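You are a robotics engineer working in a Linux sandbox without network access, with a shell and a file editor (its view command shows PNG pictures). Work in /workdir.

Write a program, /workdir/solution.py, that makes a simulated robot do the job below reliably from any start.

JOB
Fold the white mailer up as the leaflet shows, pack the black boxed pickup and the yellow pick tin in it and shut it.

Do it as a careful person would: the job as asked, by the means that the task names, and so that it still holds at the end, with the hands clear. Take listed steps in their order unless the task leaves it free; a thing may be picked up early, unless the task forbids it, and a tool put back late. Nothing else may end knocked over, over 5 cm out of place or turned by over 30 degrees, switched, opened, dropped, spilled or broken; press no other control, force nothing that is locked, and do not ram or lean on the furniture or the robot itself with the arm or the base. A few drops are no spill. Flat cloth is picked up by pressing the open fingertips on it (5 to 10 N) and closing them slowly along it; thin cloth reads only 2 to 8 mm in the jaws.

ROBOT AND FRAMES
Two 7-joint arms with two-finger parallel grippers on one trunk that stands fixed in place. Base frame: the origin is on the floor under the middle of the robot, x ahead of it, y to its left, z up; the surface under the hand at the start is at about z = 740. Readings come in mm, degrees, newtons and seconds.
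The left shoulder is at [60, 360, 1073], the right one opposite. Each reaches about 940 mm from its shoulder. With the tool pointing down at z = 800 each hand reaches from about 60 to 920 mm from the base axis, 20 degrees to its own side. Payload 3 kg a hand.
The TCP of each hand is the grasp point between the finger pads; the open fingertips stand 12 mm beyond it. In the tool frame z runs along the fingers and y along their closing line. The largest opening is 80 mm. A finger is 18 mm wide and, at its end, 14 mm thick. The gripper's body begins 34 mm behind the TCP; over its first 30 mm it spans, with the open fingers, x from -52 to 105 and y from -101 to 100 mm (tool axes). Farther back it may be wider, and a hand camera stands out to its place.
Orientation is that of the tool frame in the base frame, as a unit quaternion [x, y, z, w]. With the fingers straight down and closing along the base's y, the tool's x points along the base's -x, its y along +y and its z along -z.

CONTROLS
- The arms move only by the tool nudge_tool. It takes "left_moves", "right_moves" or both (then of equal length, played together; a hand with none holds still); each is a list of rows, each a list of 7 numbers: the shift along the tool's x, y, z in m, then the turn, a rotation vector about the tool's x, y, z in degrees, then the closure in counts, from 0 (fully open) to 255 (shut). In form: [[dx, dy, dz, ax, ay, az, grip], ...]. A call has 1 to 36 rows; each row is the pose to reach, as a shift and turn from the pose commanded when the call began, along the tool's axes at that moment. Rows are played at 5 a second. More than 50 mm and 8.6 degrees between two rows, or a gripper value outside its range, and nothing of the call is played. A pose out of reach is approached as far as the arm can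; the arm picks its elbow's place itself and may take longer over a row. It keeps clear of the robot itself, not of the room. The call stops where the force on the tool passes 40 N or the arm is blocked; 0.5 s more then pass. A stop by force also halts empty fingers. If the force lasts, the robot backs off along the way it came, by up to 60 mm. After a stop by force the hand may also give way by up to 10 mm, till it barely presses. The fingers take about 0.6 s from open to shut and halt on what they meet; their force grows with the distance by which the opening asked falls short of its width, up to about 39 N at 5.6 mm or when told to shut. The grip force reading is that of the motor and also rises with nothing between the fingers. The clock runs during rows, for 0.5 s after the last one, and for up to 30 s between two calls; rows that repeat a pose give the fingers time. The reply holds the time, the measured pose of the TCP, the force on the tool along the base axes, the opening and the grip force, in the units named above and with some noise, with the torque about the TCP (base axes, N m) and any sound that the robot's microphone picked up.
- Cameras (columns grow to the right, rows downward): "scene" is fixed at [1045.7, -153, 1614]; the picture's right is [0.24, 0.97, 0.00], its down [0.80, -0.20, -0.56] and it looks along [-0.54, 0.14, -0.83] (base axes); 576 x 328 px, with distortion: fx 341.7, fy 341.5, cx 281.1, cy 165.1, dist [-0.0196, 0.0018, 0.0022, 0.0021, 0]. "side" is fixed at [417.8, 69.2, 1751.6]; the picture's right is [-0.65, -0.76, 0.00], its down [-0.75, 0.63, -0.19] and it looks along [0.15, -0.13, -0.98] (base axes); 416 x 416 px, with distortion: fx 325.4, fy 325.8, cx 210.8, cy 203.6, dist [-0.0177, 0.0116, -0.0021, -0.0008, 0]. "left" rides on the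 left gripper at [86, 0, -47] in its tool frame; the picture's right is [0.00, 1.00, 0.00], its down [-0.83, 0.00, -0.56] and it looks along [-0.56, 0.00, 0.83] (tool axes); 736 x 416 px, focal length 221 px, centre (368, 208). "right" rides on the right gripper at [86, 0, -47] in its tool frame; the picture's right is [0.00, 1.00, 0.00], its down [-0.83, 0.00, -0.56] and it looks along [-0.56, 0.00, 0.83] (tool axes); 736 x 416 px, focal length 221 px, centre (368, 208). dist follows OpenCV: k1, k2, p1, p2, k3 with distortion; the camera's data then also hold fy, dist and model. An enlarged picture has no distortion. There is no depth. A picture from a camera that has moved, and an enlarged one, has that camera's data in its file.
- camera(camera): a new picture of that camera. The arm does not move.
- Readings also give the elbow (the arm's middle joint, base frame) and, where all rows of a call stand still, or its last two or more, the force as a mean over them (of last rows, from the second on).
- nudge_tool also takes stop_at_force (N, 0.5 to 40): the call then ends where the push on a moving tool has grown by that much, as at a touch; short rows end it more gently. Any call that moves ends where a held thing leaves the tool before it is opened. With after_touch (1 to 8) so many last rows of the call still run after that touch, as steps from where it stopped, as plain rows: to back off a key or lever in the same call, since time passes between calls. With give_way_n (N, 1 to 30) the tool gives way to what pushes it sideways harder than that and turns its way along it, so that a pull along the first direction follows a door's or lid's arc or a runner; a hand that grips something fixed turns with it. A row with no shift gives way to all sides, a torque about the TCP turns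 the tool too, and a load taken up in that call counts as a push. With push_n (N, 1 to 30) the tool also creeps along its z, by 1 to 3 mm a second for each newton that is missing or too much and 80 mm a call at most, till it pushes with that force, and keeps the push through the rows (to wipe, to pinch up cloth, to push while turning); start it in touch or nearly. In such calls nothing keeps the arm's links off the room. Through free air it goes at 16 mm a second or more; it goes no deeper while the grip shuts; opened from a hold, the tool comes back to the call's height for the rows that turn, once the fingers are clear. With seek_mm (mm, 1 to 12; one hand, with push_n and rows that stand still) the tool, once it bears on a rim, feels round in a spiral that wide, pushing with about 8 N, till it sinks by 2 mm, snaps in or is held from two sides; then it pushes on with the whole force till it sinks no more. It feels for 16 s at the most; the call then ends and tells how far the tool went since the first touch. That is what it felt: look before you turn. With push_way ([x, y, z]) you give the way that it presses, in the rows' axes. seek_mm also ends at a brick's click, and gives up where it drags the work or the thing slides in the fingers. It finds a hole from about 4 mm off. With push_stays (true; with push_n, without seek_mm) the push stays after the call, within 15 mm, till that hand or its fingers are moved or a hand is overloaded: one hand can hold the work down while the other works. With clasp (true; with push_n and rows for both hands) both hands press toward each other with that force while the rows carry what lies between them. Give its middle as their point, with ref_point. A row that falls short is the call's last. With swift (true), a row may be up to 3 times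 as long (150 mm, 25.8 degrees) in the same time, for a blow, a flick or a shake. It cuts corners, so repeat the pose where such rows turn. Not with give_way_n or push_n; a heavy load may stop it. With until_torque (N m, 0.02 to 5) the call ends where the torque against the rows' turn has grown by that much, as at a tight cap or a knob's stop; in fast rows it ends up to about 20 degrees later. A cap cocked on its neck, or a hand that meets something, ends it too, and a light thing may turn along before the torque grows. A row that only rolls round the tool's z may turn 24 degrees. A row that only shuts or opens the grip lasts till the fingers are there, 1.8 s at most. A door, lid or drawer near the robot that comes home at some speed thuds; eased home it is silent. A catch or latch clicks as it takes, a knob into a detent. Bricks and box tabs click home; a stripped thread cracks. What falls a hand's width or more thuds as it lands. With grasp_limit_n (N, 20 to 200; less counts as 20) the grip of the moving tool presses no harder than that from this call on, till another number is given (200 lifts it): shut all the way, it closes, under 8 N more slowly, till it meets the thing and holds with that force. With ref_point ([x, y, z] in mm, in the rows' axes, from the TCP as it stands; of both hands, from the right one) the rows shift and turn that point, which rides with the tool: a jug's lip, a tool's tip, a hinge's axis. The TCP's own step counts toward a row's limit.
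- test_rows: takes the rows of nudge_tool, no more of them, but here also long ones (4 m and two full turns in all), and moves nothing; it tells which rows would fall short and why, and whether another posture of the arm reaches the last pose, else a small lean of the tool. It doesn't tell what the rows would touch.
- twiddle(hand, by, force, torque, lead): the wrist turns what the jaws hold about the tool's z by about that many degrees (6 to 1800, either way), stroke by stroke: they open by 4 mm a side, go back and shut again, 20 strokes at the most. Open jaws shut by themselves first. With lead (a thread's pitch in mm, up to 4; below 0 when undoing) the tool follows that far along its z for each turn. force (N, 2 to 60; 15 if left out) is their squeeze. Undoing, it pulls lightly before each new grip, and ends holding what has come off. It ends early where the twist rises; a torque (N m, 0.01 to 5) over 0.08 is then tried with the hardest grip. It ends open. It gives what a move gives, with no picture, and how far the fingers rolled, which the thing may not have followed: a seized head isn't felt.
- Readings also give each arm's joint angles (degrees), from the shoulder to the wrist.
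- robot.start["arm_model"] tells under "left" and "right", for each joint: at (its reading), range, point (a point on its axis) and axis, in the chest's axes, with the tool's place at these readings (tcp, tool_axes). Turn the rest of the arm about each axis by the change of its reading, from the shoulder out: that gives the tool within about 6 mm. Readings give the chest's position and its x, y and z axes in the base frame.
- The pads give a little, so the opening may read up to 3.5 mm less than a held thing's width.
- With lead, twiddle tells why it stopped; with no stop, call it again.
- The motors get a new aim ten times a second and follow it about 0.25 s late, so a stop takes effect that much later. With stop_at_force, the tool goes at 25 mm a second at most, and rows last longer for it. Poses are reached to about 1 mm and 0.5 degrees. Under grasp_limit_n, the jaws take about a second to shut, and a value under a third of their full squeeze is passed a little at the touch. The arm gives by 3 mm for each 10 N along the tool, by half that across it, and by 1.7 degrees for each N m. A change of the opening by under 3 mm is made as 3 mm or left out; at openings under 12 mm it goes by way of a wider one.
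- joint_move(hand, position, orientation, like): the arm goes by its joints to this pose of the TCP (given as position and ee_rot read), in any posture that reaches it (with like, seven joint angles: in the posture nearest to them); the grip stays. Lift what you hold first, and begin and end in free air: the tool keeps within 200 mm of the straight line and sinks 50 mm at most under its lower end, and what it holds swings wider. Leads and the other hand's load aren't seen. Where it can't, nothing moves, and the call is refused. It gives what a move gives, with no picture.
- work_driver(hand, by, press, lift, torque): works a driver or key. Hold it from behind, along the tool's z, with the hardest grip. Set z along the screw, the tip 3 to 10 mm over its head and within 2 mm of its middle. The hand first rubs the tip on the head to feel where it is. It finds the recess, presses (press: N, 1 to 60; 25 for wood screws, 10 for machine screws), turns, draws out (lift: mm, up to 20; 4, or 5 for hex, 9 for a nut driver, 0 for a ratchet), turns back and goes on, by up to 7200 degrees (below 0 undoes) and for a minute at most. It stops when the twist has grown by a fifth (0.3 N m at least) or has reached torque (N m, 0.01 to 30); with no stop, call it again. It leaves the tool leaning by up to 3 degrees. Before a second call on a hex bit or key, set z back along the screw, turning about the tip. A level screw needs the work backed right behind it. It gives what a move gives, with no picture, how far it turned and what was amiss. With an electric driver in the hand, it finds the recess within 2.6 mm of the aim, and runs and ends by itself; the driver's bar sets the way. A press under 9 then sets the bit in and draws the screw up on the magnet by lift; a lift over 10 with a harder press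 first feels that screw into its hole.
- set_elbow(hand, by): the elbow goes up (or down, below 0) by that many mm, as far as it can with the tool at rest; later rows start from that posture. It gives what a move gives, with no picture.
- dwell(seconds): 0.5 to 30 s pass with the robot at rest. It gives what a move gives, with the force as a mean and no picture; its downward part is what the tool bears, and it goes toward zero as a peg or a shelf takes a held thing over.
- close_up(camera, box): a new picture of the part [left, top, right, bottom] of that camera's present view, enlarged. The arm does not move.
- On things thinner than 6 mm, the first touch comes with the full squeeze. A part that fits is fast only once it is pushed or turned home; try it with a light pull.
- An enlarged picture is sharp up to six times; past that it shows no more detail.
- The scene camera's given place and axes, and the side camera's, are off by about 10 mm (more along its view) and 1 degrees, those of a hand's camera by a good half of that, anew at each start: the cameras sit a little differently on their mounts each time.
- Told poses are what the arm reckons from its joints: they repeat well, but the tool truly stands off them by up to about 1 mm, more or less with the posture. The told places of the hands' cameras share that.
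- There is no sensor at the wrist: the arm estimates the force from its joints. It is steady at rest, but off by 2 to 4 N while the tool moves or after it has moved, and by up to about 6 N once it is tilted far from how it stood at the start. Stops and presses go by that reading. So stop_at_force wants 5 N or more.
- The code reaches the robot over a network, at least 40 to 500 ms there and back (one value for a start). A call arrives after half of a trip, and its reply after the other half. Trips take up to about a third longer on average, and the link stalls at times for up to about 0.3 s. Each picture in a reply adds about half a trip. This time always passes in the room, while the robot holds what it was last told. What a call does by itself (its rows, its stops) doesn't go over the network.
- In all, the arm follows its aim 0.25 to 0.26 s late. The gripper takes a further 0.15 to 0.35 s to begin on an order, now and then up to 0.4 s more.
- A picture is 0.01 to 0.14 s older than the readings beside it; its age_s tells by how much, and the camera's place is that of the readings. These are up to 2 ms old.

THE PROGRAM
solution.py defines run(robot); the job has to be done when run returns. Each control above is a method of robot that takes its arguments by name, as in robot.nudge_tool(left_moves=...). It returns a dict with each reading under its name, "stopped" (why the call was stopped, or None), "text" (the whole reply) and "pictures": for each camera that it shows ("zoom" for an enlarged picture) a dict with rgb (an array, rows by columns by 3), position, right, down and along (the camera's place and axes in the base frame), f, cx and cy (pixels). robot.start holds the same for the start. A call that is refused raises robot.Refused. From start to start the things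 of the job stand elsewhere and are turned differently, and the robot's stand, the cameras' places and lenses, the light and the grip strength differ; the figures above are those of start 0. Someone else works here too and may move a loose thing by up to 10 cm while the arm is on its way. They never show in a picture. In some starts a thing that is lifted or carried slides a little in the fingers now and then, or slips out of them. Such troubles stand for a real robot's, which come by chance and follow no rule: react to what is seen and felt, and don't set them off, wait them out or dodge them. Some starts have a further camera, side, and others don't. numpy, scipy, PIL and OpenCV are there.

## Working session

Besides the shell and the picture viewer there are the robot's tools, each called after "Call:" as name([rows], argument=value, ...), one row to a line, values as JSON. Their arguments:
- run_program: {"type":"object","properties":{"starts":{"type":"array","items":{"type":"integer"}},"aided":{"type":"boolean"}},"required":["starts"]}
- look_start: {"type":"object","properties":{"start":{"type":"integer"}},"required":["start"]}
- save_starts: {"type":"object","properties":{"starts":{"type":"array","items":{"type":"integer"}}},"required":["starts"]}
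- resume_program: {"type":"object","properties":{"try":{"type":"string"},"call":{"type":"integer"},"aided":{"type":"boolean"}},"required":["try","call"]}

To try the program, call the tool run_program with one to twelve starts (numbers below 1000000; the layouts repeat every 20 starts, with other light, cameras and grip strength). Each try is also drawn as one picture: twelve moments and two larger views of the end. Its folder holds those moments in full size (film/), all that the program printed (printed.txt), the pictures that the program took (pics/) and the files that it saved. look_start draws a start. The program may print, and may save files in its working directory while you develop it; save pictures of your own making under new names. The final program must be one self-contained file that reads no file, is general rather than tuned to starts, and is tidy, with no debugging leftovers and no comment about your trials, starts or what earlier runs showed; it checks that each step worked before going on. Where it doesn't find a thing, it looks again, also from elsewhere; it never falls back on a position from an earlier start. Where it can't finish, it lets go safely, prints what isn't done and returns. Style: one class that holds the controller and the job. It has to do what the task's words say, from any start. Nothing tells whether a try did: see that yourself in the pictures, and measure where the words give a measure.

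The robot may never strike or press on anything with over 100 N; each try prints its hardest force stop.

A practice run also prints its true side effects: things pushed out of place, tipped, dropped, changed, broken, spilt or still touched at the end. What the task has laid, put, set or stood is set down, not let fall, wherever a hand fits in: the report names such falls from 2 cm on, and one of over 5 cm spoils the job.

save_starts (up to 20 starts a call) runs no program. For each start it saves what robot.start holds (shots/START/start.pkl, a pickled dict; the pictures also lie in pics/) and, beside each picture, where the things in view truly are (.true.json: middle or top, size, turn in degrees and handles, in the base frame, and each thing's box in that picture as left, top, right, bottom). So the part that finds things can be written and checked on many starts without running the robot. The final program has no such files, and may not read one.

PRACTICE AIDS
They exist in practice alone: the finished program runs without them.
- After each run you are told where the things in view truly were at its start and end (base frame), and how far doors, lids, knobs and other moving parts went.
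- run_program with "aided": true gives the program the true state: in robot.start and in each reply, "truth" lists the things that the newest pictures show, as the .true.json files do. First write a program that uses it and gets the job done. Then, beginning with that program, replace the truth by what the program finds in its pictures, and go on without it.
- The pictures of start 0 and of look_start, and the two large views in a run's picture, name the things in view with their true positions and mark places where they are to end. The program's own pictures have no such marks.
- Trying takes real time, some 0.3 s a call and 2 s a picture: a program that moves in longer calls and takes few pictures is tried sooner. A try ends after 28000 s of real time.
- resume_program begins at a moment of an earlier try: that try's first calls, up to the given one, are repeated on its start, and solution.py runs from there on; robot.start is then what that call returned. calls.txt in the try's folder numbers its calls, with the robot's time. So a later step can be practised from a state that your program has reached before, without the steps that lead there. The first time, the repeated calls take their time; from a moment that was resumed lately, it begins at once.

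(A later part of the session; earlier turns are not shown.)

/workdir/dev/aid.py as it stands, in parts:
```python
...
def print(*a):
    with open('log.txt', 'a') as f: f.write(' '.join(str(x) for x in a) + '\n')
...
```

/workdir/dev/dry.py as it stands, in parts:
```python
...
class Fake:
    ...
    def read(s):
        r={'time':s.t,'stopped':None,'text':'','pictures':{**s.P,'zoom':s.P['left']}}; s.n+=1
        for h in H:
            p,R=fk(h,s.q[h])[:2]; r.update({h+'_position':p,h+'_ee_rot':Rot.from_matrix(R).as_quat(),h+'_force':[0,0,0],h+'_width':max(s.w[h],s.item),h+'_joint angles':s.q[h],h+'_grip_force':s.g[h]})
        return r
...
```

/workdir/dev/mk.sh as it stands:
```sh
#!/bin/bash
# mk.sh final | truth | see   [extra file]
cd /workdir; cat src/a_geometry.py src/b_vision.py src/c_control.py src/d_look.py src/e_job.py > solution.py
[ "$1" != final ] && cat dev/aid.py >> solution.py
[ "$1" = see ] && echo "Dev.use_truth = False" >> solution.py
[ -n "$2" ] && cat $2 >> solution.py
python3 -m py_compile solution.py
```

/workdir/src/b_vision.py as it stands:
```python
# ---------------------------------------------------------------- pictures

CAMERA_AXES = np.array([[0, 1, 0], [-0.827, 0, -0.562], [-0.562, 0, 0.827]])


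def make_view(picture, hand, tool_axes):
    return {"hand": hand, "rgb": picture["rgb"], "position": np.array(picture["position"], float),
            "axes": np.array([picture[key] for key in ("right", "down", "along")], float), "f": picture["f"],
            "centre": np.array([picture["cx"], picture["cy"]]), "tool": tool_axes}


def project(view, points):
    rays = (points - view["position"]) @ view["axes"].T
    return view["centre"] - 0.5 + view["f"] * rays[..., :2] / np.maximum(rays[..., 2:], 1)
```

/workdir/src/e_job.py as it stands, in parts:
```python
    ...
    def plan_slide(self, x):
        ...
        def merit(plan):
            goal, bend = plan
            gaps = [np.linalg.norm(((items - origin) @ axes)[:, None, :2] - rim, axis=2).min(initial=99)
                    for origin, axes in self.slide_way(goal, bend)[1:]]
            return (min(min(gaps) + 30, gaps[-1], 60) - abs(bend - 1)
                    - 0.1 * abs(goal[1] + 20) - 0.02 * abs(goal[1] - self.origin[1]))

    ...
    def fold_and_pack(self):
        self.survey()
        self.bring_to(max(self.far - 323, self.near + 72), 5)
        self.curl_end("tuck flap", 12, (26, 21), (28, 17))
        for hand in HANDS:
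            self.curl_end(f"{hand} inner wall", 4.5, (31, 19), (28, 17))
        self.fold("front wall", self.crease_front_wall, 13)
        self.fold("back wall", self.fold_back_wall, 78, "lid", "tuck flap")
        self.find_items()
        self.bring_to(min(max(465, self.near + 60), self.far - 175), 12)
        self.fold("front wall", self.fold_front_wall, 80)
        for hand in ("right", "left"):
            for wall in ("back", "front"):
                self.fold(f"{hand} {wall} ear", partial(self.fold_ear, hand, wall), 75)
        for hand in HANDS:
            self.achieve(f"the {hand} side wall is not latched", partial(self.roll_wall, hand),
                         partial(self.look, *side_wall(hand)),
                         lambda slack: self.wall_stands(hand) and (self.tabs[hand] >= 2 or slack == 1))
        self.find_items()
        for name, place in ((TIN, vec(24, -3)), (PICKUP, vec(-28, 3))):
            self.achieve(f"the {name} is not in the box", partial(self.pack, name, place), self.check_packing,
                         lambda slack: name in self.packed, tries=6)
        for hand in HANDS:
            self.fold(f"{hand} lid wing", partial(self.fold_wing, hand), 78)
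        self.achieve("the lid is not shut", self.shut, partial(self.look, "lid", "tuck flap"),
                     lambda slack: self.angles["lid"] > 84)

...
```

```bash
cd /workdir; cat dev/aid.py dev/dry.py
```

```text
# ======================= practice layer (not part of the final program)
import pickle, time, builtins
np.set_printoptions(precision=1, suppress=True, linewidth=170)
DRY = False
def print(*a):
    with open('log.txt', 'a') as f: f.write(' '.join(str(x) for x in a) + '\n')
def short(k): return k if k == 'lid' else ''.join(w[0] for w in k.split()).upper()
def brief(A, ref=None): return ' '.join('%s=%.0f' % (short(k), v) for k, v in A.items() if (abs(v - ref.get(k, 0)) > 2.5 if ref else abs(v) > 2.5))
TRUE = {'black boxed pickup': PICKUP, 'yellow pick tin': TIN}
class Dev(MailerPacker):
    use_truth = True
    def __init__(s, robot):
        s.T = {}; s.A = dict.fromkeys(HINGES, 0.); s.piv = {}; s.fresh = set(); s.n = 0; s.shown = {}; s.depth = 0
        super().__init__(robot); s.take(robot.start)
    def take(s, r):
        for t in r.get('truth') or []:
            k = t['name'].replace('white mailer ', ''); s.T[k] = t; s.fresh.add(k)
            if 'now' in t and k in s.A: s.A[k] = t['now']; s.piv[k] = t['pivot']
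    def call(s, control, **kw):
        r = super().call(control, **kw); s.take(r)
        if r.get('stopped') and 'as much as' not in r['stopped'] and 'left the tool' not in r['stopped']: print('  STOP', r['stopped'][:80])
        for l in r['text'].splitlines():
            if 'heard' in l: print('  ' + l[:60])
        return r
    def side_views(s, *a, **k):
        v = super().side_views(*a, **k)
        if not DRY and s.T: s.call('camera', camera='scene')
        return v
    def lookout(s, *a):
        super().lookout(*a); s.piv = {}; s.fresh = set()
    def truth(s):
        t = s.T['white mailer']; c = vec(*t['centre'][:2], TABLE); yaw = t['yaw']; T = panel_frames(s.A); A = [vec(0, 0)]; B = [c]
        for k, p in s.piv.items():
            par, d, e, _ = PANELS[k]
            if 'wing' not in k: A.append(T[par][0] @ (d * e + vec(0, -83.5 * ('front ear' in k) + 83.5 * ('back ear' in k), CARD / 2)) + T[par][1]); B.append(p)
        if len(A) > 5 and t['tilt'] < 2:
            A = np.array(A) @ [1, 1j, 0]; B = np.array(B) @ [1, 1j, 0]; z = np.vdot(A - A.mean(), B - B.mean()); z /= abs(z); o = B.mean() - z * A.mean()
            c = vec(o.real, o.imag, TABLE); yaw = np.degrees(np.angle(z))
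        return c, yaw
    def save(s, kind, views, **more):
        if DRY: return
        s.n += 1; keep = ('hand', 'position', 'axes', 'f', 'centre', 'tool')
        V = [{**{k: v[k] for k in keep}, 'png': cv2.imencode('.png', v['rgb'])[1]} for v in views]
        state = {k: getattr(s, k) for k in ('origin', 'yaw', 'angles', 'mount', 'near', 'far', 'items', 'tabs', 'packed')}
        pickle.dump(dict(kind=kind, views=V, state=state, true=s.T and (*s.truth(), dict(s.A)), T=s.T, fresh=s.fresh, time=s.reading['time'], **more), open('look%03d.pkl' % s.n, 'wb'))
    def search(s, views, *a):
        s.save('search', views, args=a)
        if not s.use_truth: ok = super().search(views, *a); print('  search', ok, s.origin, s.yaw); return ok
        if not DRY or s.origin is None: s.origin, s.yaw = s.truth()
        return True
    def fit(s, views, hinges=(), calibrate=False):
        s.save('fit', views, hinges=hinges, calibrate=calibrate); ok = True; note = ''
        if DRY: return True
        if s.use_truth: s.origin, s.yaw = s.truth(); s.angles.update({k: v for k, v in s.A.items() if k in s.fresh})
        else:
            ok = super().fit(views, hinges, calibrate); note = ' q%.2f' % s.quality + ('' if ok else ' BAD')
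            if s.T:
                c, yaw = s.truth(); note += ' ERR %s %.1f %s' % ((s.origin - c)[:2], s.yaw - yaw, ' '.join('%s:%.0f' % (short(k), s.A[k]) for k in s.A if k in s.fresh and abs(s.A[k] - s.angles[k]) > 4))
        print('  > %.0f,%.0f,%.0f' % (*s.origin[:2], s.yaw), brief(s.angles, s.shown or None) + note); s.shown = {k: v if abs(v - s.shown.get(k, 0)) > 2.5 else s.shown.get(k, 0) for k, v in s.angles.items()}
        return ok
    def true_item(s, k): t = s.T[k]; return vec(*t['centre'][:2], TABLE), t['yaw']
    def locate_items(s, views, names):
        s.save('items', views, names=names)
        if not s.use_truth: super().locate_items(views, names)
        for k, name in TRUE.items():
            if name in names and s.use_truth and k in s.T and np.linalg.norm(s.true_item(k)[0] - s.origin) > 70: s.items[name] = s.true_item(k)
            if name in names and not s.use_truth: print('  item', name, *([s.items[name][0][:2], round(s.items[name][1])] if name in s.items else ['MISSING']), *(s.true_item(k) if k in s.T else ()))
    def items_inside(s, view):
        s.save('inside', [view])
        if DRY: return set(ITEM_SIZE) - set(s.items)
        if not s.use_truth: r = super().items_inside(view); print('  inside', r); return r
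        return {name for k, name in TRUE.items() if np.linalg.norm(s.true_item(k)[0] - s.origin) < 70}
    def route(s, hand, joints, opening, away, reversible=False):
        r = super().route(hand, joints, opening, away, reversible)
        if r[0] > 6 and not reversible: print('  ROUTE', hand, '%.0f' % r[0], s.where(hand))
        return r
    def check_rows(s, rows, pressing):
        super().check_rows(rows, pressing)
        if DRY or False:
            q = {h: s.joints(h) for h in HANDS}; worst = np.array([200., 200, 200, 200])
            for i in range(len(next(iter(rows.values())))):
                for h in rows: q[h] = track(h, q[h], *rows[h][i][:2])
                if i % 3 == 0: worst = np.minimum(worst, [forearm_gap(*[arm_shape(h, q[h]) for h in HANDS]), min(joint_slack(q[h]) for h in rows), min(s.leaflet_gap(*rows[h][i][:2]) for h in rows), min(box_distance(hand_boxes(rows[h][i][2]), (s.item_points() - rows[h][i][0]) @ rows[h][i][1]) for h in rows) + 99 * (s.op == 'pack')])
            if (worst < [25, 3, -3, 3]).any(): print('  TIGHT', s.op, h, 'fore %.0f joint %.0f leaflet %.0f item %.0f' % tuple(worst))
    op = ''
    def latch_wall(s, hand):
        go = s.go
        def told(h, poses, **k):
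            r = go(h, poses, **k)
            if not DRY: print('    latch w%.0f g%.0f F%.0f' % (s.reading[h + '_width'], s.reading[h + '_grip_force'], s.lift_force(h)), s.where(h), *['%.0f' % s.A[n] for n in side_wall(hand) if s.T])
            else: s.clicks = 2
            return r
        s.go = told
        try: super().latch_wall(hand)
        finally: del s.go
def logged(name):
    def f(s, *a):
        s.op = name; print('#%.0f' % s.reading['time'], name, *[x for x in a if isinstance(x, str)], *([a[0][:2]] if name == 'slide' else [])); return getattr(MailerPacker, name)(s, *a)
    setattr(Dev, name, f)
for name in 'slide curl crease_front_wall fold_back_wall fold_front_wall fold_ear roll_wall pack fold_wing shut'.split(): logged(name)
def run(robot):
    b = Dev(robot); b.run(); print('END %.0f s cpu %.0f' % (b.reading['time'], time.process_time()))
"fake robot: python3 dev/dry.py [starts]; runs solution.py (mk.sh truth) kinematically"
import sys,os,pickle,json,glob,time,numpy as np
os.chdir('/workdir'); G={}; exec(open('solution.py').read(),G); G['DRY']=True; Rot=G['Rotation']; H=G['HANDS']; fk=G['arm_frames']; track=G['track']
class Fake:
    class Refused(Exception): pass
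    def __init__(s,n):
        d=pickle.load(open(f'shots/{n}/start.pkl','rb')); s.q={h:np.array(d[h+'_joint angles']) for h in H}; s.w={h:80 for h in H}; s.g={h:0 for h in H}; s.t=0; s.n=0; s.P=d['pictures']; s.item=0
        s.cmd={h:fk(h,s.q[h])[:2] for h in H}
        s.start={**s.read(),'pictures':s.P,'truth':[t for f in glob.glob(f'shots/{n}/pics/*.true.json') for t in json.load(open(f))['things']]}
    def read(s):
        r={'time':s.t,'stopped':None,'text':'','pictures':{**s.P,'zoom':s.P['left']}}; s.n+=1
        for h in H:
            p,R=fk(h,s.q[h])[:2]; r.update({h+'_position':p,h+'_ee_rot':Rot.from_matrix(R).as_quat(),h+'_force':[0,0,0],h+'_width':max(s.w[h],s.item),h+'_joint angles':s.q[h],h+'_grip_force':s.g[h]})
        return r
    def nudge_tool(s,**kw):
        if 'grasp_limit_n' in kw: s.item=0 if kw['grasp_limit_n']>100 else [s.w[h]-27 for h in H if h+'_moves' in kw][0]
        for h in H:
            p0,R0=s.cmd[h]; w0=s.w[h]
            for r in kw.get(h+'_moves',[]):
                s.cmd[h]=(p0+R0@np.array(r[:3])*1000,R0@Rot.from_rotvec(r[3:6],degrees=True).as_matrix()); s.q[h]=track(h,s.q[h],*s.cmd[h]); s.w[h]=80*(1-r[6]/255); s.t+=.2
            s.g[h]=10*(3<w0-s.w[h]<5)
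            if np.linalg.norm(fk(h,s.q[h])[0]-s.cmd[h][0])>3: G['print']('  UNREACHED',h)
        s.t+=.7; return s.read()
    def joint_move(s,hand,position,orientation,like):
        s.cmd[hand]=(np.array(position),Rot.from_quat(orientation).as_matrix()); s.q[hand]=track(hand,np.array(like),*s.cmd[hand]); s.t+=3; return s.read()
    def dwell(s,seconds): s.t+=seconds; return s.read()
    def camera(s,**k): return s.read()
    close_up=camera
for n in map(int,sys.argv[1:] or range(20)):
    out=[]; G['print']=lambda *a:out.append(' '.join(str(x) for x in a)); f=Fake(n); t=time.process_time()
    G['run'](f)
    if 'ALL' not in os.environ: out=[x.strip() for x in out if x[0]!='#' and x[:3]!='END' or 'slide' in x]
    print(n,'t=%.0f calls=%d cpu=%.0f'%(f.t,f.n,time.process_time()-t),*['\n   '+x[:130] for x in out[:int(os.environ.get('N',10))]],flush=True)
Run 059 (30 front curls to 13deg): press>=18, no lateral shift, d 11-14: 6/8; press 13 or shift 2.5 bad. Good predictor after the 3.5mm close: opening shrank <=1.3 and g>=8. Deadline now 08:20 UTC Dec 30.
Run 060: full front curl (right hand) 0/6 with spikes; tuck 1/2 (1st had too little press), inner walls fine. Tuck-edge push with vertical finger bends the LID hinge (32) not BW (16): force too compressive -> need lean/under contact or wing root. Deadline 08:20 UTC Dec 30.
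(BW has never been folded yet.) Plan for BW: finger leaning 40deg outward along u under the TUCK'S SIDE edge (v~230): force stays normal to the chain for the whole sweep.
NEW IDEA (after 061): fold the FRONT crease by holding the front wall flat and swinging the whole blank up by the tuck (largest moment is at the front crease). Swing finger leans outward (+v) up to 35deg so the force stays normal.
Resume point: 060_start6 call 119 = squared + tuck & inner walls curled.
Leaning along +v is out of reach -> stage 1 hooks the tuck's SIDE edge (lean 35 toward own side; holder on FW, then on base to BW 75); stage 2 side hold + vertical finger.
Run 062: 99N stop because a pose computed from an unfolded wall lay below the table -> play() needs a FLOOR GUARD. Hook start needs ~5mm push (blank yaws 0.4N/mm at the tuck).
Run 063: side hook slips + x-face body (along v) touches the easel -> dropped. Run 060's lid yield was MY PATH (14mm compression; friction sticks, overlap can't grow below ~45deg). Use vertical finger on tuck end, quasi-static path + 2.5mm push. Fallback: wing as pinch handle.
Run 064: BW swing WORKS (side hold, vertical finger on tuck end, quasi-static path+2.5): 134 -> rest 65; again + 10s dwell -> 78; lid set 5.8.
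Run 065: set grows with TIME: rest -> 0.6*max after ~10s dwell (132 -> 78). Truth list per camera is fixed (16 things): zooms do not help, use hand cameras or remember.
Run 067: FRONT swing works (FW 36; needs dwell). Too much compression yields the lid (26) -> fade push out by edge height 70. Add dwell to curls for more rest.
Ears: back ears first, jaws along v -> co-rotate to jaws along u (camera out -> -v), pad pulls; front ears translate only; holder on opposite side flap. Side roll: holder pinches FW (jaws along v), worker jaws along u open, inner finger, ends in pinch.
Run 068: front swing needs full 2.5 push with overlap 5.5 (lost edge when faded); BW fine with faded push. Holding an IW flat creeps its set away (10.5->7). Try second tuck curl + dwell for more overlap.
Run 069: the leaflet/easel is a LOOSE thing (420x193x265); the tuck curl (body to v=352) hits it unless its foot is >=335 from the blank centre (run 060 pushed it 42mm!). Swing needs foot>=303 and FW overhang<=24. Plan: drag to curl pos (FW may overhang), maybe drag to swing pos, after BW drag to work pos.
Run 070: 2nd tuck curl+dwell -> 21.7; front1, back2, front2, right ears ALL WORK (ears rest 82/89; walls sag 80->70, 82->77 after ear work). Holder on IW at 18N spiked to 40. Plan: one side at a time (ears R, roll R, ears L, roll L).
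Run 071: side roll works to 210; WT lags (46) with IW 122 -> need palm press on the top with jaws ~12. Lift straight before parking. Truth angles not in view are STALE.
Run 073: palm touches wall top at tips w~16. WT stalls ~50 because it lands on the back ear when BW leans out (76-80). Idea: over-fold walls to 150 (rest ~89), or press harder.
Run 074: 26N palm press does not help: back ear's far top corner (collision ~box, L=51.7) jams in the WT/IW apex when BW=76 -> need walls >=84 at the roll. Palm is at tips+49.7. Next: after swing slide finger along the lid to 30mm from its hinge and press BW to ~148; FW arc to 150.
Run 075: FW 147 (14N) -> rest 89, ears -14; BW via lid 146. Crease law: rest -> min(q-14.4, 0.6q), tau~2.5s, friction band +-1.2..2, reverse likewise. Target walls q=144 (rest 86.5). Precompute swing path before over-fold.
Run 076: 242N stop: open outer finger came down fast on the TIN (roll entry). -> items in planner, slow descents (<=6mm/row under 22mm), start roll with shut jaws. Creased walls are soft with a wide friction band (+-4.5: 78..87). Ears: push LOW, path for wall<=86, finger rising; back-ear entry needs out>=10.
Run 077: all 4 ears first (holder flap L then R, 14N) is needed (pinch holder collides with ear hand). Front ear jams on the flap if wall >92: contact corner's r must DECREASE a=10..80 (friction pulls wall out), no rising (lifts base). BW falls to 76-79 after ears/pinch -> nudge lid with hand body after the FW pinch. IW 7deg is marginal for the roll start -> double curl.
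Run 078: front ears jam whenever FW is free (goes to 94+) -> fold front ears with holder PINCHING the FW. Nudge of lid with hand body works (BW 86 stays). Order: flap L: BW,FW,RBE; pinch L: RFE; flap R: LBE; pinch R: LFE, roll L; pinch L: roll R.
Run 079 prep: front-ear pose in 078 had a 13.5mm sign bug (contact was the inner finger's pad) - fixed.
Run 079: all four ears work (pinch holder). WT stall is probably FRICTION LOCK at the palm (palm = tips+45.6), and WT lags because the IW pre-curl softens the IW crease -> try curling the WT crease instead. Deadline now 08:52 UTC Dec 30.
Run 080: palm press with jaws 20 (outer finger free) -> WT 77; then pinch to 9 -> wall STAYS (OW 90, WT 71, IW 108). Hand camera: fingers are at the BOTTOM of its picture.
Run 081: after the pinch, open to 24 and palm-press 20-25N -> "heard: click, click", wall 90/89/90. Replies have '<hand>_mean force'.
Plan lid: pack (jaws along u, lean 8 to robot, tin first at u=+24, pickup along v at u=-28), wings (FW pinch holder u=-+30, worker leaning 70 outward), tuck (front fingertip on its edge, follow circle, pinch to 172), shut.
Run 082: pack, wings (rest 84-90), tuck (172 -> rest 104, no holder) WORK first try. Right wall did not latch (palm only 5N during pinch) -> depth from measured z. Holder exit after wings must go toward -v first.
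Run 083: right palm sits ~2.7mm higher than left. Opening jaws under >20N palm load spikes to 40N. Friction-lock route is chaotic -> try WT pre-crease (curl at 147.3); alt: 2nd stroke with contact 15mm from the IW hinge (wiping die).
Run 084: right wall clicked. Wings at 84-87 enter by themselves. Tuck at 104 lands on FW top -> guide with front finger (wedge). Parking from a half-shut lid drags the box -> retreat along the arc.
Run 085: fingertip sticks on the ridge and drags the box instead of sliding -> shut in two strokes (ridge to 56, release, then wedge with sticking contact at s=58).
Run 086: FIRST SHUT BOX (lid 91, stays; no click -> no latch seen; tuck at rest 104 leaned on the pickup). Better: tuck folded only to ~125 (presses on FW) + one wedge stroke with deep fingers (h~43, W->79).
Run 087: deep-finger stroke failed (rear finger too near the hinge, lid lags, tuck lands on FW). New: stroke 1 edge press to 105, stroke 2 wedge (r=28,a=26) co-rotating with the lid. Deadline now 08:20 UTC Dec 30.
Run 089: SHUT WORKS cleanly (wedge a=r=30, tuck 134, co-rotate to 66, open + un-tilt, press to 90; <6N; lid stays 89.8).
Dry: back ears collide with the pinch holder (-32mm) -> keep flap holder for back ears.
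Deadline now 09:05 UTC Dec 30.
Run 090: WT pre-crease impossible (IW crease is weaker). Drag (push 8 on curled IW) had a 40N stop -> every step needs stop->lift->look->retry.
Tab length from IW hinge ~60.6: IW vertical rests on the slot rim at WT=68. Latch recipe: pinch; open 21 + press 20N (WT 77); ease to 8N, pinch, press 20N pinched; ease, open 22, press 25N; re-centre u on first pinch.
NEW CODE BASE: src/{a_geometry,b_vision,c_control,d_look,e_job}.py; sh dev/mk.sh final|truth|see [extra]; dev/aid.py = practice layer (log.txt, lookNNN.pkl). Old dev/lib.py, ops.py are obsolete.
```

```bash
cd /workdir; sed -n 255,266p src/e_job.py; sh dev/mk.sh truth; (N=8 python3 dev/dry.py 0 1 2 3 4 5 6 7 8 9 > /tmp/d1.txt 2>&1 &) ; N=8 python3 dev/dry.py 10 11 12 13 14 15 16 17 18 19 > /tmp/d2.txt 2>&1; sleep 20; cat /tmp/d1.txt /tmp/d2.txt
```

```text
            return [pose(start, 10)] + [pose(angle) for angle in np.linspace(start, 145, 4)[1:]]

        if wall == "back":
            self.hold_flap(OTHER[hand], way())
        else:
            self.hold_front_wall(OTHER[hand], 68, way())
        self.enter([(hand, way())], vec(25 * SIDE[hand], 0))
        self.go(hand, [pose(angle) for angle in [*span(start, 145, 5), 145]], step=5)
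        self.wait(8)
        self.go(hand, [pose(angle, 2) for angle in span(145, 75, 11)])
        self.angles[name] = 86
        self.park(hand, vec(12 * SIDE[hand], -25 * (wall == "back")))
0 t=1169 calls=477 cpu=17 
   #14 slide [442.5 -20. ] 
   TIGHT curl right fore 200 joint 36 leaflet -6 item 197 
   TIGHT curl right fore 200 joint 37 leaflet -4 item 197 
   TIGHT curl right fore 200 joint 36 leaflet -6 item 197 
   TIGHT curl right fore 200 joint 37 leaflet -3 item 197 
   #441 slide [465. -20.]
1 t=1168 calls=476 cpu=20 
   #14 slide [359.4 -20. ] 
   TIGHT curl right fore 200 joint 47 leaflet -6 item 194 
   TIGHT curl right fore 200 joint 48 leaflet -4 item 194 
   TIGHT curl right fore 200 joint 47 leaflet -6 item 194 
   TIGHT curl right fore 200 joint 48 leaflet -3 item 193 
   #433 slide [465. -10.]
2 t=1166 calls=476 cpu=18 
   #14 slide [429.8 -40. ] 
   TIGHT curl right fore 200 joint 40 leaflet -6 item 200 
   TIGHT curl right fore 200 joint 41 leaflet -4 item 200 
   TIGHT curl right fore 200 joint 40 leaflet -6 item 200 
   TIGHT curl right fore 200 joint 41 leaflet -3 item 200 
   #437 slide [465. -40.]
3 t=1166 calls=476 cpu=24 
   #14 slide [331.6 -40. ] 
   TIGHT curl right fore 200 joint 52 leaflet -6 item 200 
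   TIGHT curl right fore 200 joint 52 leaflet -4 item 200 
   TIGHT curl right fore 200 joint 52 leaflet -6 item 200 
   TIGHT curl right fore 200 joint 52 leaflet -3 item 200 
   #436 slide [465. -70.]
4 t=1193 calls=478 cpu=50 
   #14 slide [275.1 -20. ] 
   TIGHT curl right fore 200 joint 55 leaflet -6 item 170 
   TIGHT curl right fore 200 joint 56 leaflet -4 item 170 
   TIGHT curl right fore 200 joint 55 leaflet -6 item 170 
   TIGHT curl right fore 200 joint 56 leaflet -3 item 170 
   #455 slide [423.1   0. ] 
   TIGHT slide right fore 200 joint -1 leaflet 160 item 75
5 t=1135 calls=459 cpu=15 
   #14 slide [464.7 -20. ] 
   TIGHT curl left fore 200 joint 31 leaflet -6 item 200 
   TIGHT curl left fore 200 joint 32 leaflet -4 item 200 
   TIGHT curl left fore 199 joint 31 leaflet -6 item 200 
   TIGHT curl left fore 200 joint 32 leaflet -3 item 200 
   TIGHT roll_wall left fore 200 joint 1 leaflet 162 item 90
6 t=1167 calls=476 cpu=17 
   #14 slide [398.8 -20. ] 
   TIGHT curl right fore 200 joint 43 leaflet -6 item 200 
   TIGHT curl right fore 200 joint 43 leaflet -4 item 200 
   TIGHT curl right fore 200 joint 43 leaflet -6 item 200 
   TIGHT curl right fore 200 joint 43 leaflet -3 item 200 
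   #435 slide [465. -20.]
7 t=1168 calls=476 cpu=18 
   #14 slide [384.7 -70. ] 
   TIGHT curl right fore 200 joint 48 leaflet -6 item 200 
   TIGHT curl right fore 200 joint 48 leaflet -4 item 200 
   TIGHT curl right fore 200 joint 48 leaflet -6 item 200 
   TIGHT curl right fore 200 joint 48 leaflet -3 item 200 
   #436 slide [465. -90.]
8 t=1172 calls=477 cpu=21 
   #14 slide [347.4 -70. ] 
   TIGHT curl right fore 200 joint 52 leaflet -6 item 200 
   TIGHT curl right fore 200 joint 52 leaflet -4 item 200 
   TIGHT curl right fore 200 joint 52 leaflet -6 item 200 
   TIGHT curl right fore 200 joint 52 leaflet -3 item 200 
   #435 slide [465. -80.]
9 t=417 calls=194 cpu=3 
   #14 slide [508.4 -20. ] 
   TIGHT curl right fore 190 joint 25 leaflet -6 item 176 
   TIGHT curl right fore 194 joint 26 leaflet -4 item 175 
   TIGHT curl right fore 190 joint 25 leaflet -6 item 175 
   TIGHT curl right fore 194 joint 26 leaflet -3 item 175 
   Interrupted: no arm gets there 
   Interrupted: no arm gets there 
   Interrupted: no arm gets there
10 t=1166 calls=476 cpu=25 
   #14 slide [321.7 -50. ] 
   TIGHT curl right fore 200 joint 54 leaflet -5 item 200 
   TIGHT curl right fore 200 joint 54 leaflet -6 item 200 
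   TIGHT curl right fore 200 joint 53 leaflet -10 item 200 
   TIGHT curl right fore 200 joint 54 leaflet -7 item 200 
   TIGHT curl right fore 200 joint 54 leaflet -4 item 200 
   TIGHT curl right fore 200 joint 54 leaflet -6 item 200 
   TIGHT curl right fore 200 joint 53 leaflet -9 item 200
11 t=1173 calls=476 cpu=25 
   #14 slide [351.6 -40. ] 
   TIGHT curl right fore 200 joint 50 leaflet -6 item 200 
   TIGHT curl right fore 200 joint 50 leaflet -4 item 200 
   TIGHT curl right fore 200 joint 49 leaflet -6 item 200 
   TIGHT curl right fore 200 joint 50 leaflet -3 item 200 
   #436 slide [465. -60.]
12 t=1169 calls=476 cpu=45 
   #14 slide [281.1 -60. ] 
   TIGHT slide right fore 149 joint -1 leaflet 82 item 91 
   TIGHT slide right fore 141 joint 2 leaflet 200 item 124 
   TIGHT slide right fore 141 joint 3 leaflet 184 item 41 
   TIGHT slide right fore 144 joint 2 leaflet 200 item 187 
   TIGHT slide right fore 154 joint 2 leaflet 129 item 135 
   TIGHT curl right fore 200 joint 54 leaflet -6 item 141 
   TIGHT curl right fore 200 joint 53 leaflet -4 item 141
13 t=1172 calls=476 cpu=21 
   #14 slide [333.1 -20. ] 
   TIGHT curl right fore 200 joint 50 leaflet -6 item 200 
   TIGHT curl right fore 200 joint 51 leaflet -4 item 200 
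   TIGHT curl right fore 200 joint 50 leaflet -6 item 200 
   TIGHT curl right fore 200 joint 51 leaflet -3 item 200 
   #439 slide [465. -20.]
14 t=1169 calls=476 cpu=25 
   #14 slide [ 338.9 -170. ] 
   TIGHT curl right fore 200 joint 52 leaflet -6 item 200 
   TIGHT curl right fore 200 joint 53 leaflet -4 item 200 
   TIGHT curl right fore 200 joint 52 leaflet -6 item 200 
   TIGHT curl right fore 200 joint 53 leaflet -3 item 200 
   #437 slide [ 465. -190.] 
   TIGHT fold_front_wall right fore 100 joint -0 leaflet 100 item 127 
   TIGHT pack right fore 68 joint -3 leaflet 200 item 200
15 t=1175 calls=477 cpu=18 
   #14 slide [367.5 -20. ] 
   TIGHT curl right fore 200 joint 46 leaflet -6 item 200 
   TIGHT curl right fore 200 joint 47 leaflet -4 item 200 
   TIGHT curl right fore 200 joint 46 leaflet -6 item 200 
   TIGHT curl right fore 200 joint 47 leaflet -3 item 200 
   #441 slide [465. -20.]
16 t=1171 calls=476 cpu=25 
   #14 slide [ 340.8 -120. ] 
   TIGHT curl right fore 200 joint 55 leaflet -6 item 200 
   TIGHT curl right fore 200 joint 56 leaflet -4 item 200 
   TIGHT curl right fore 200 joint 55 leaflet -6 item 200 
   TIGHT curl right fore 200 joint 56 leaflet -3 item 200 
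   #437 slide [ 465. -140.] 
   TIGHT pack right fore 91 joint 1 leaflet 200 item 200 
   TIGHT pack right fore 91 joint 1 leaflet 200 item 200
17 t=1167 calls=476 cpu=17 
   #14 slide [390.8 -50. ] 
   TIGHT curl right fore 200 joint 46 leaflet -6 item 200 
   TIGHT curl right fore 200 joint 46 leaflet -4 item 200 
   TIGHT curl right fore 200 joint 46 leaflet -6 item 200 
   TIGHT curl right fore 200 joint 46 leaflet -3 item 200 
   #434 slide [465. -80.]
18 t=1174 calls=476 cpu=40 
   #14 slide [282.8 -20. ] 
   TIGHT slide right fore 171 joint 3 leaflet 82 item 66 
   TIGHT curl right fore 200 joint 55 leaflet -6 item 200 
   TIGHT curl right fore 200 joint 55 leaflet -4 item 200 
   TIGHT curl right fore 200 joint 54 leaflet -6 item 200 
   TIGHT curl right fore 200 joint 55 leaflet -3 item 200 
   #442 slide [430.8 -40. ]
19 t=1178 calls=476 cpu=25 
   #14 slide [ 302.1 -130. ] 
   TIGHT curl right fore 200 joint 52 leaflet -6 item 200 
   TIGHT curl right fore 200 joint 52 leaflet -4 item 200 
   TIGHT curl right fore 200 joint 52 leaflet -6 item 200 
   TIGHT curl right fore 200 joint 52 leaflet -3 item 200 
   #443 slide [ 450.1 -120. ] 
   TIGHT slide right fore 143 joint -11 leaflet 200 item 43 
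   TIGHT slide right fore 136 joint -4 leaflet 154 item 27
```

```bash
cd /workdir; sed -i 's/            if (worst < \[25, 3, -3, 3\]).any()/            if (worst < [25, 3, -12, 3]).any()/' dev/aid.py; sed -i 's/self.bring_to(max(self.far - 323, self.near + 72), 5)/self.bring_to(max(min(self.far - 323, 465), self.near + 72), 5)/' src/e_job.py; sh dev/mk.sh truth; ALL=1 N=30 python3 dev/dry.py 9; python3 - <<'E'
import json,glob
for n in range(20):
    T={t['name']:t for f in glob.glob(f'shots/{n}/pics/*.true.json') for t in json.load(open(f))['things']}
    print(n,[ (k[:12],[round(x) for x in v.get('centre',v.get('top'))[:2]],round(v.get('yaw',0))) for k,v in T.items() if 'white mailer ' not in k])
E
```

```text
9 t=417 calls=194 cpu=3 
   #14 slide [493.1 -20. ] 
   #60 curl tuck flap 
   #98 curl tuck flap 
   #137 curl left inner wall 
   #174 curl left inner wall 
   #211 curl right inner wall 
   #248 curl right inner wall 
   #285 crease_front_wall 
   #343 fold_back_wall 
   Interrupted: no arm gets there 
   #362 fold_back_wall 
   Interrupted: no arm gets there 
   #380 fold_back_wall 
   Interrupted: no arm gets there 
   #398 fold_back_wall 
   Interrupted: no arm gets there 
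   Not done: the back wall is not folded. 
   END 417 s cpu 4
0 [('white mailer', [512, 15], -53), ('black boxed ', [607, 293], 22), ('yellow pick ', [607, -341], -54)]
1 [('white mailer', [405, 94], -86), ('black boxed ', [483, 349], -71), ('yellow pick ', [458, -303], -120)]
2 [('white mailer', [485, -51], -118), ('black boxed ', [504, 280], 91), ('yellow pick ', [509, -360], -89)]
3 [('white mailer', [376, -20], -103), ('black boxed ', [437, 246], -49), ('yellow pick ', [441, -388], -87), ('mailer leafl', [770, -69], -79)]
4 [('white mailer', [379, 7], -36), ('black boxed ', [352, 351], 10), ('yellow pick ', [411, -299], -122), ('mailer leafl', [739, -20], -97), ('green t-shir', [866, -347], 0)]
5 [('white mailer', [566, 23], -38), ('black boxed ', [580, 334], 82), ('yellow pick ', [566, -330], -74)]
6 [('white mailer', [446, -60], -70), ('black boxed ', [505, 352], -18), ('yellow pick ', [467, -352], -100)]
7 [('white mailer', [429, -197], -81), ('black boxed ', [462, 218], 147), ('yellow pick ', [499, -472], -105)]
8 [('white mailer', [393, -78], -94), ('black boxed ', [467, 215], 5), ('yellow pick ', [498, -447], -68)]
9 [('white mailer', [553, 79], -104), ('black boxed ', [640, 369], 36), ('yellow pick ', [644, -305], -75)]
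10 [('white mailer', [365, -65], -88), ('black boxed ', [401, 262], -76), ('yellow pick ', [391, -375], -94), ('mailer leafl', [736, -120], -92)]
11 [('white mailer', [396, -25], -103), ('black boxed ', [451, 261], 96), ('yellow pick ', [401, -395], -78), ('mailer leafl', [802, -84], -99)]
12 [('white mailer', [326, -136], -96), ('black boxed ', [449, 159], -12), ('yellow pick ', [429, -505], -117), ('mailer leafl', [786, -196], -92)]
13 [('white mailer', [387, -48], -63), ('black boxed ', [454, 294], -133), ('yellow pick ', [404, -318], -84), ('mailer leafl', [803, -56], -90), ('napkin', [932, 362], 0)]
14 [('white mailer', [383, -221], -79), ('black boxed ', [414, 122], -39), ('yellow pick ', [399, -518], -103)]
15 [('white mailer', [457, 7], -136), ('black boxed ', [451, 298], -88), ('yellow pick ', [465, -324], -96)]
16 [('white mailer', [385, -114], -100), ('black boxed ', [455, 170], 96), ('yellow pick ', [431, -429], -98)]
17 [('white mailer', [438, 10], -70), ('black boxed ', [510, 244], 70), ('yellow pick ', [519, -376], -80)]
18 [('white mailer', [327, -69], -102), ('black boxed ', [364, 270], -23), ('yellow pick ', [400, -388], -109), ('mailer leafl', [739, -80], -84), ('napkin', [882, 312], 0)]
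19 [('white mailer', [363, -113], -58), ('black boxed ', [371, 181], -119), ('yellow pick ', [359, -425], -86)]
```

```bash
cd /workdir; python3 - <<'E'
import re
s=open('src/e_job.py').read()
s=s.replace("- 0.1 * abs(goal[1] + 20) - 0.02","- 0.1 * abs(goal[1] - interp(x, [465, 495], [-20, -60])) - 0.02")
open('src/e_job.py','w').write(s)
E
sh dev/mk.sh truth; N=12 python3 dev/dry.py 9 5
```

```text
9 t=1161 calls=476 cpu=18 
   #14 slide [493.1 -60. ] 
   #435 slide [481.1 -40. ]
5 t=1135 calls=459 cpu=17 
   #14 slide [464.7 -20. ] 
   TIGHT roll_wall left fore 200 joint 1 leaflet 162 item 90
```

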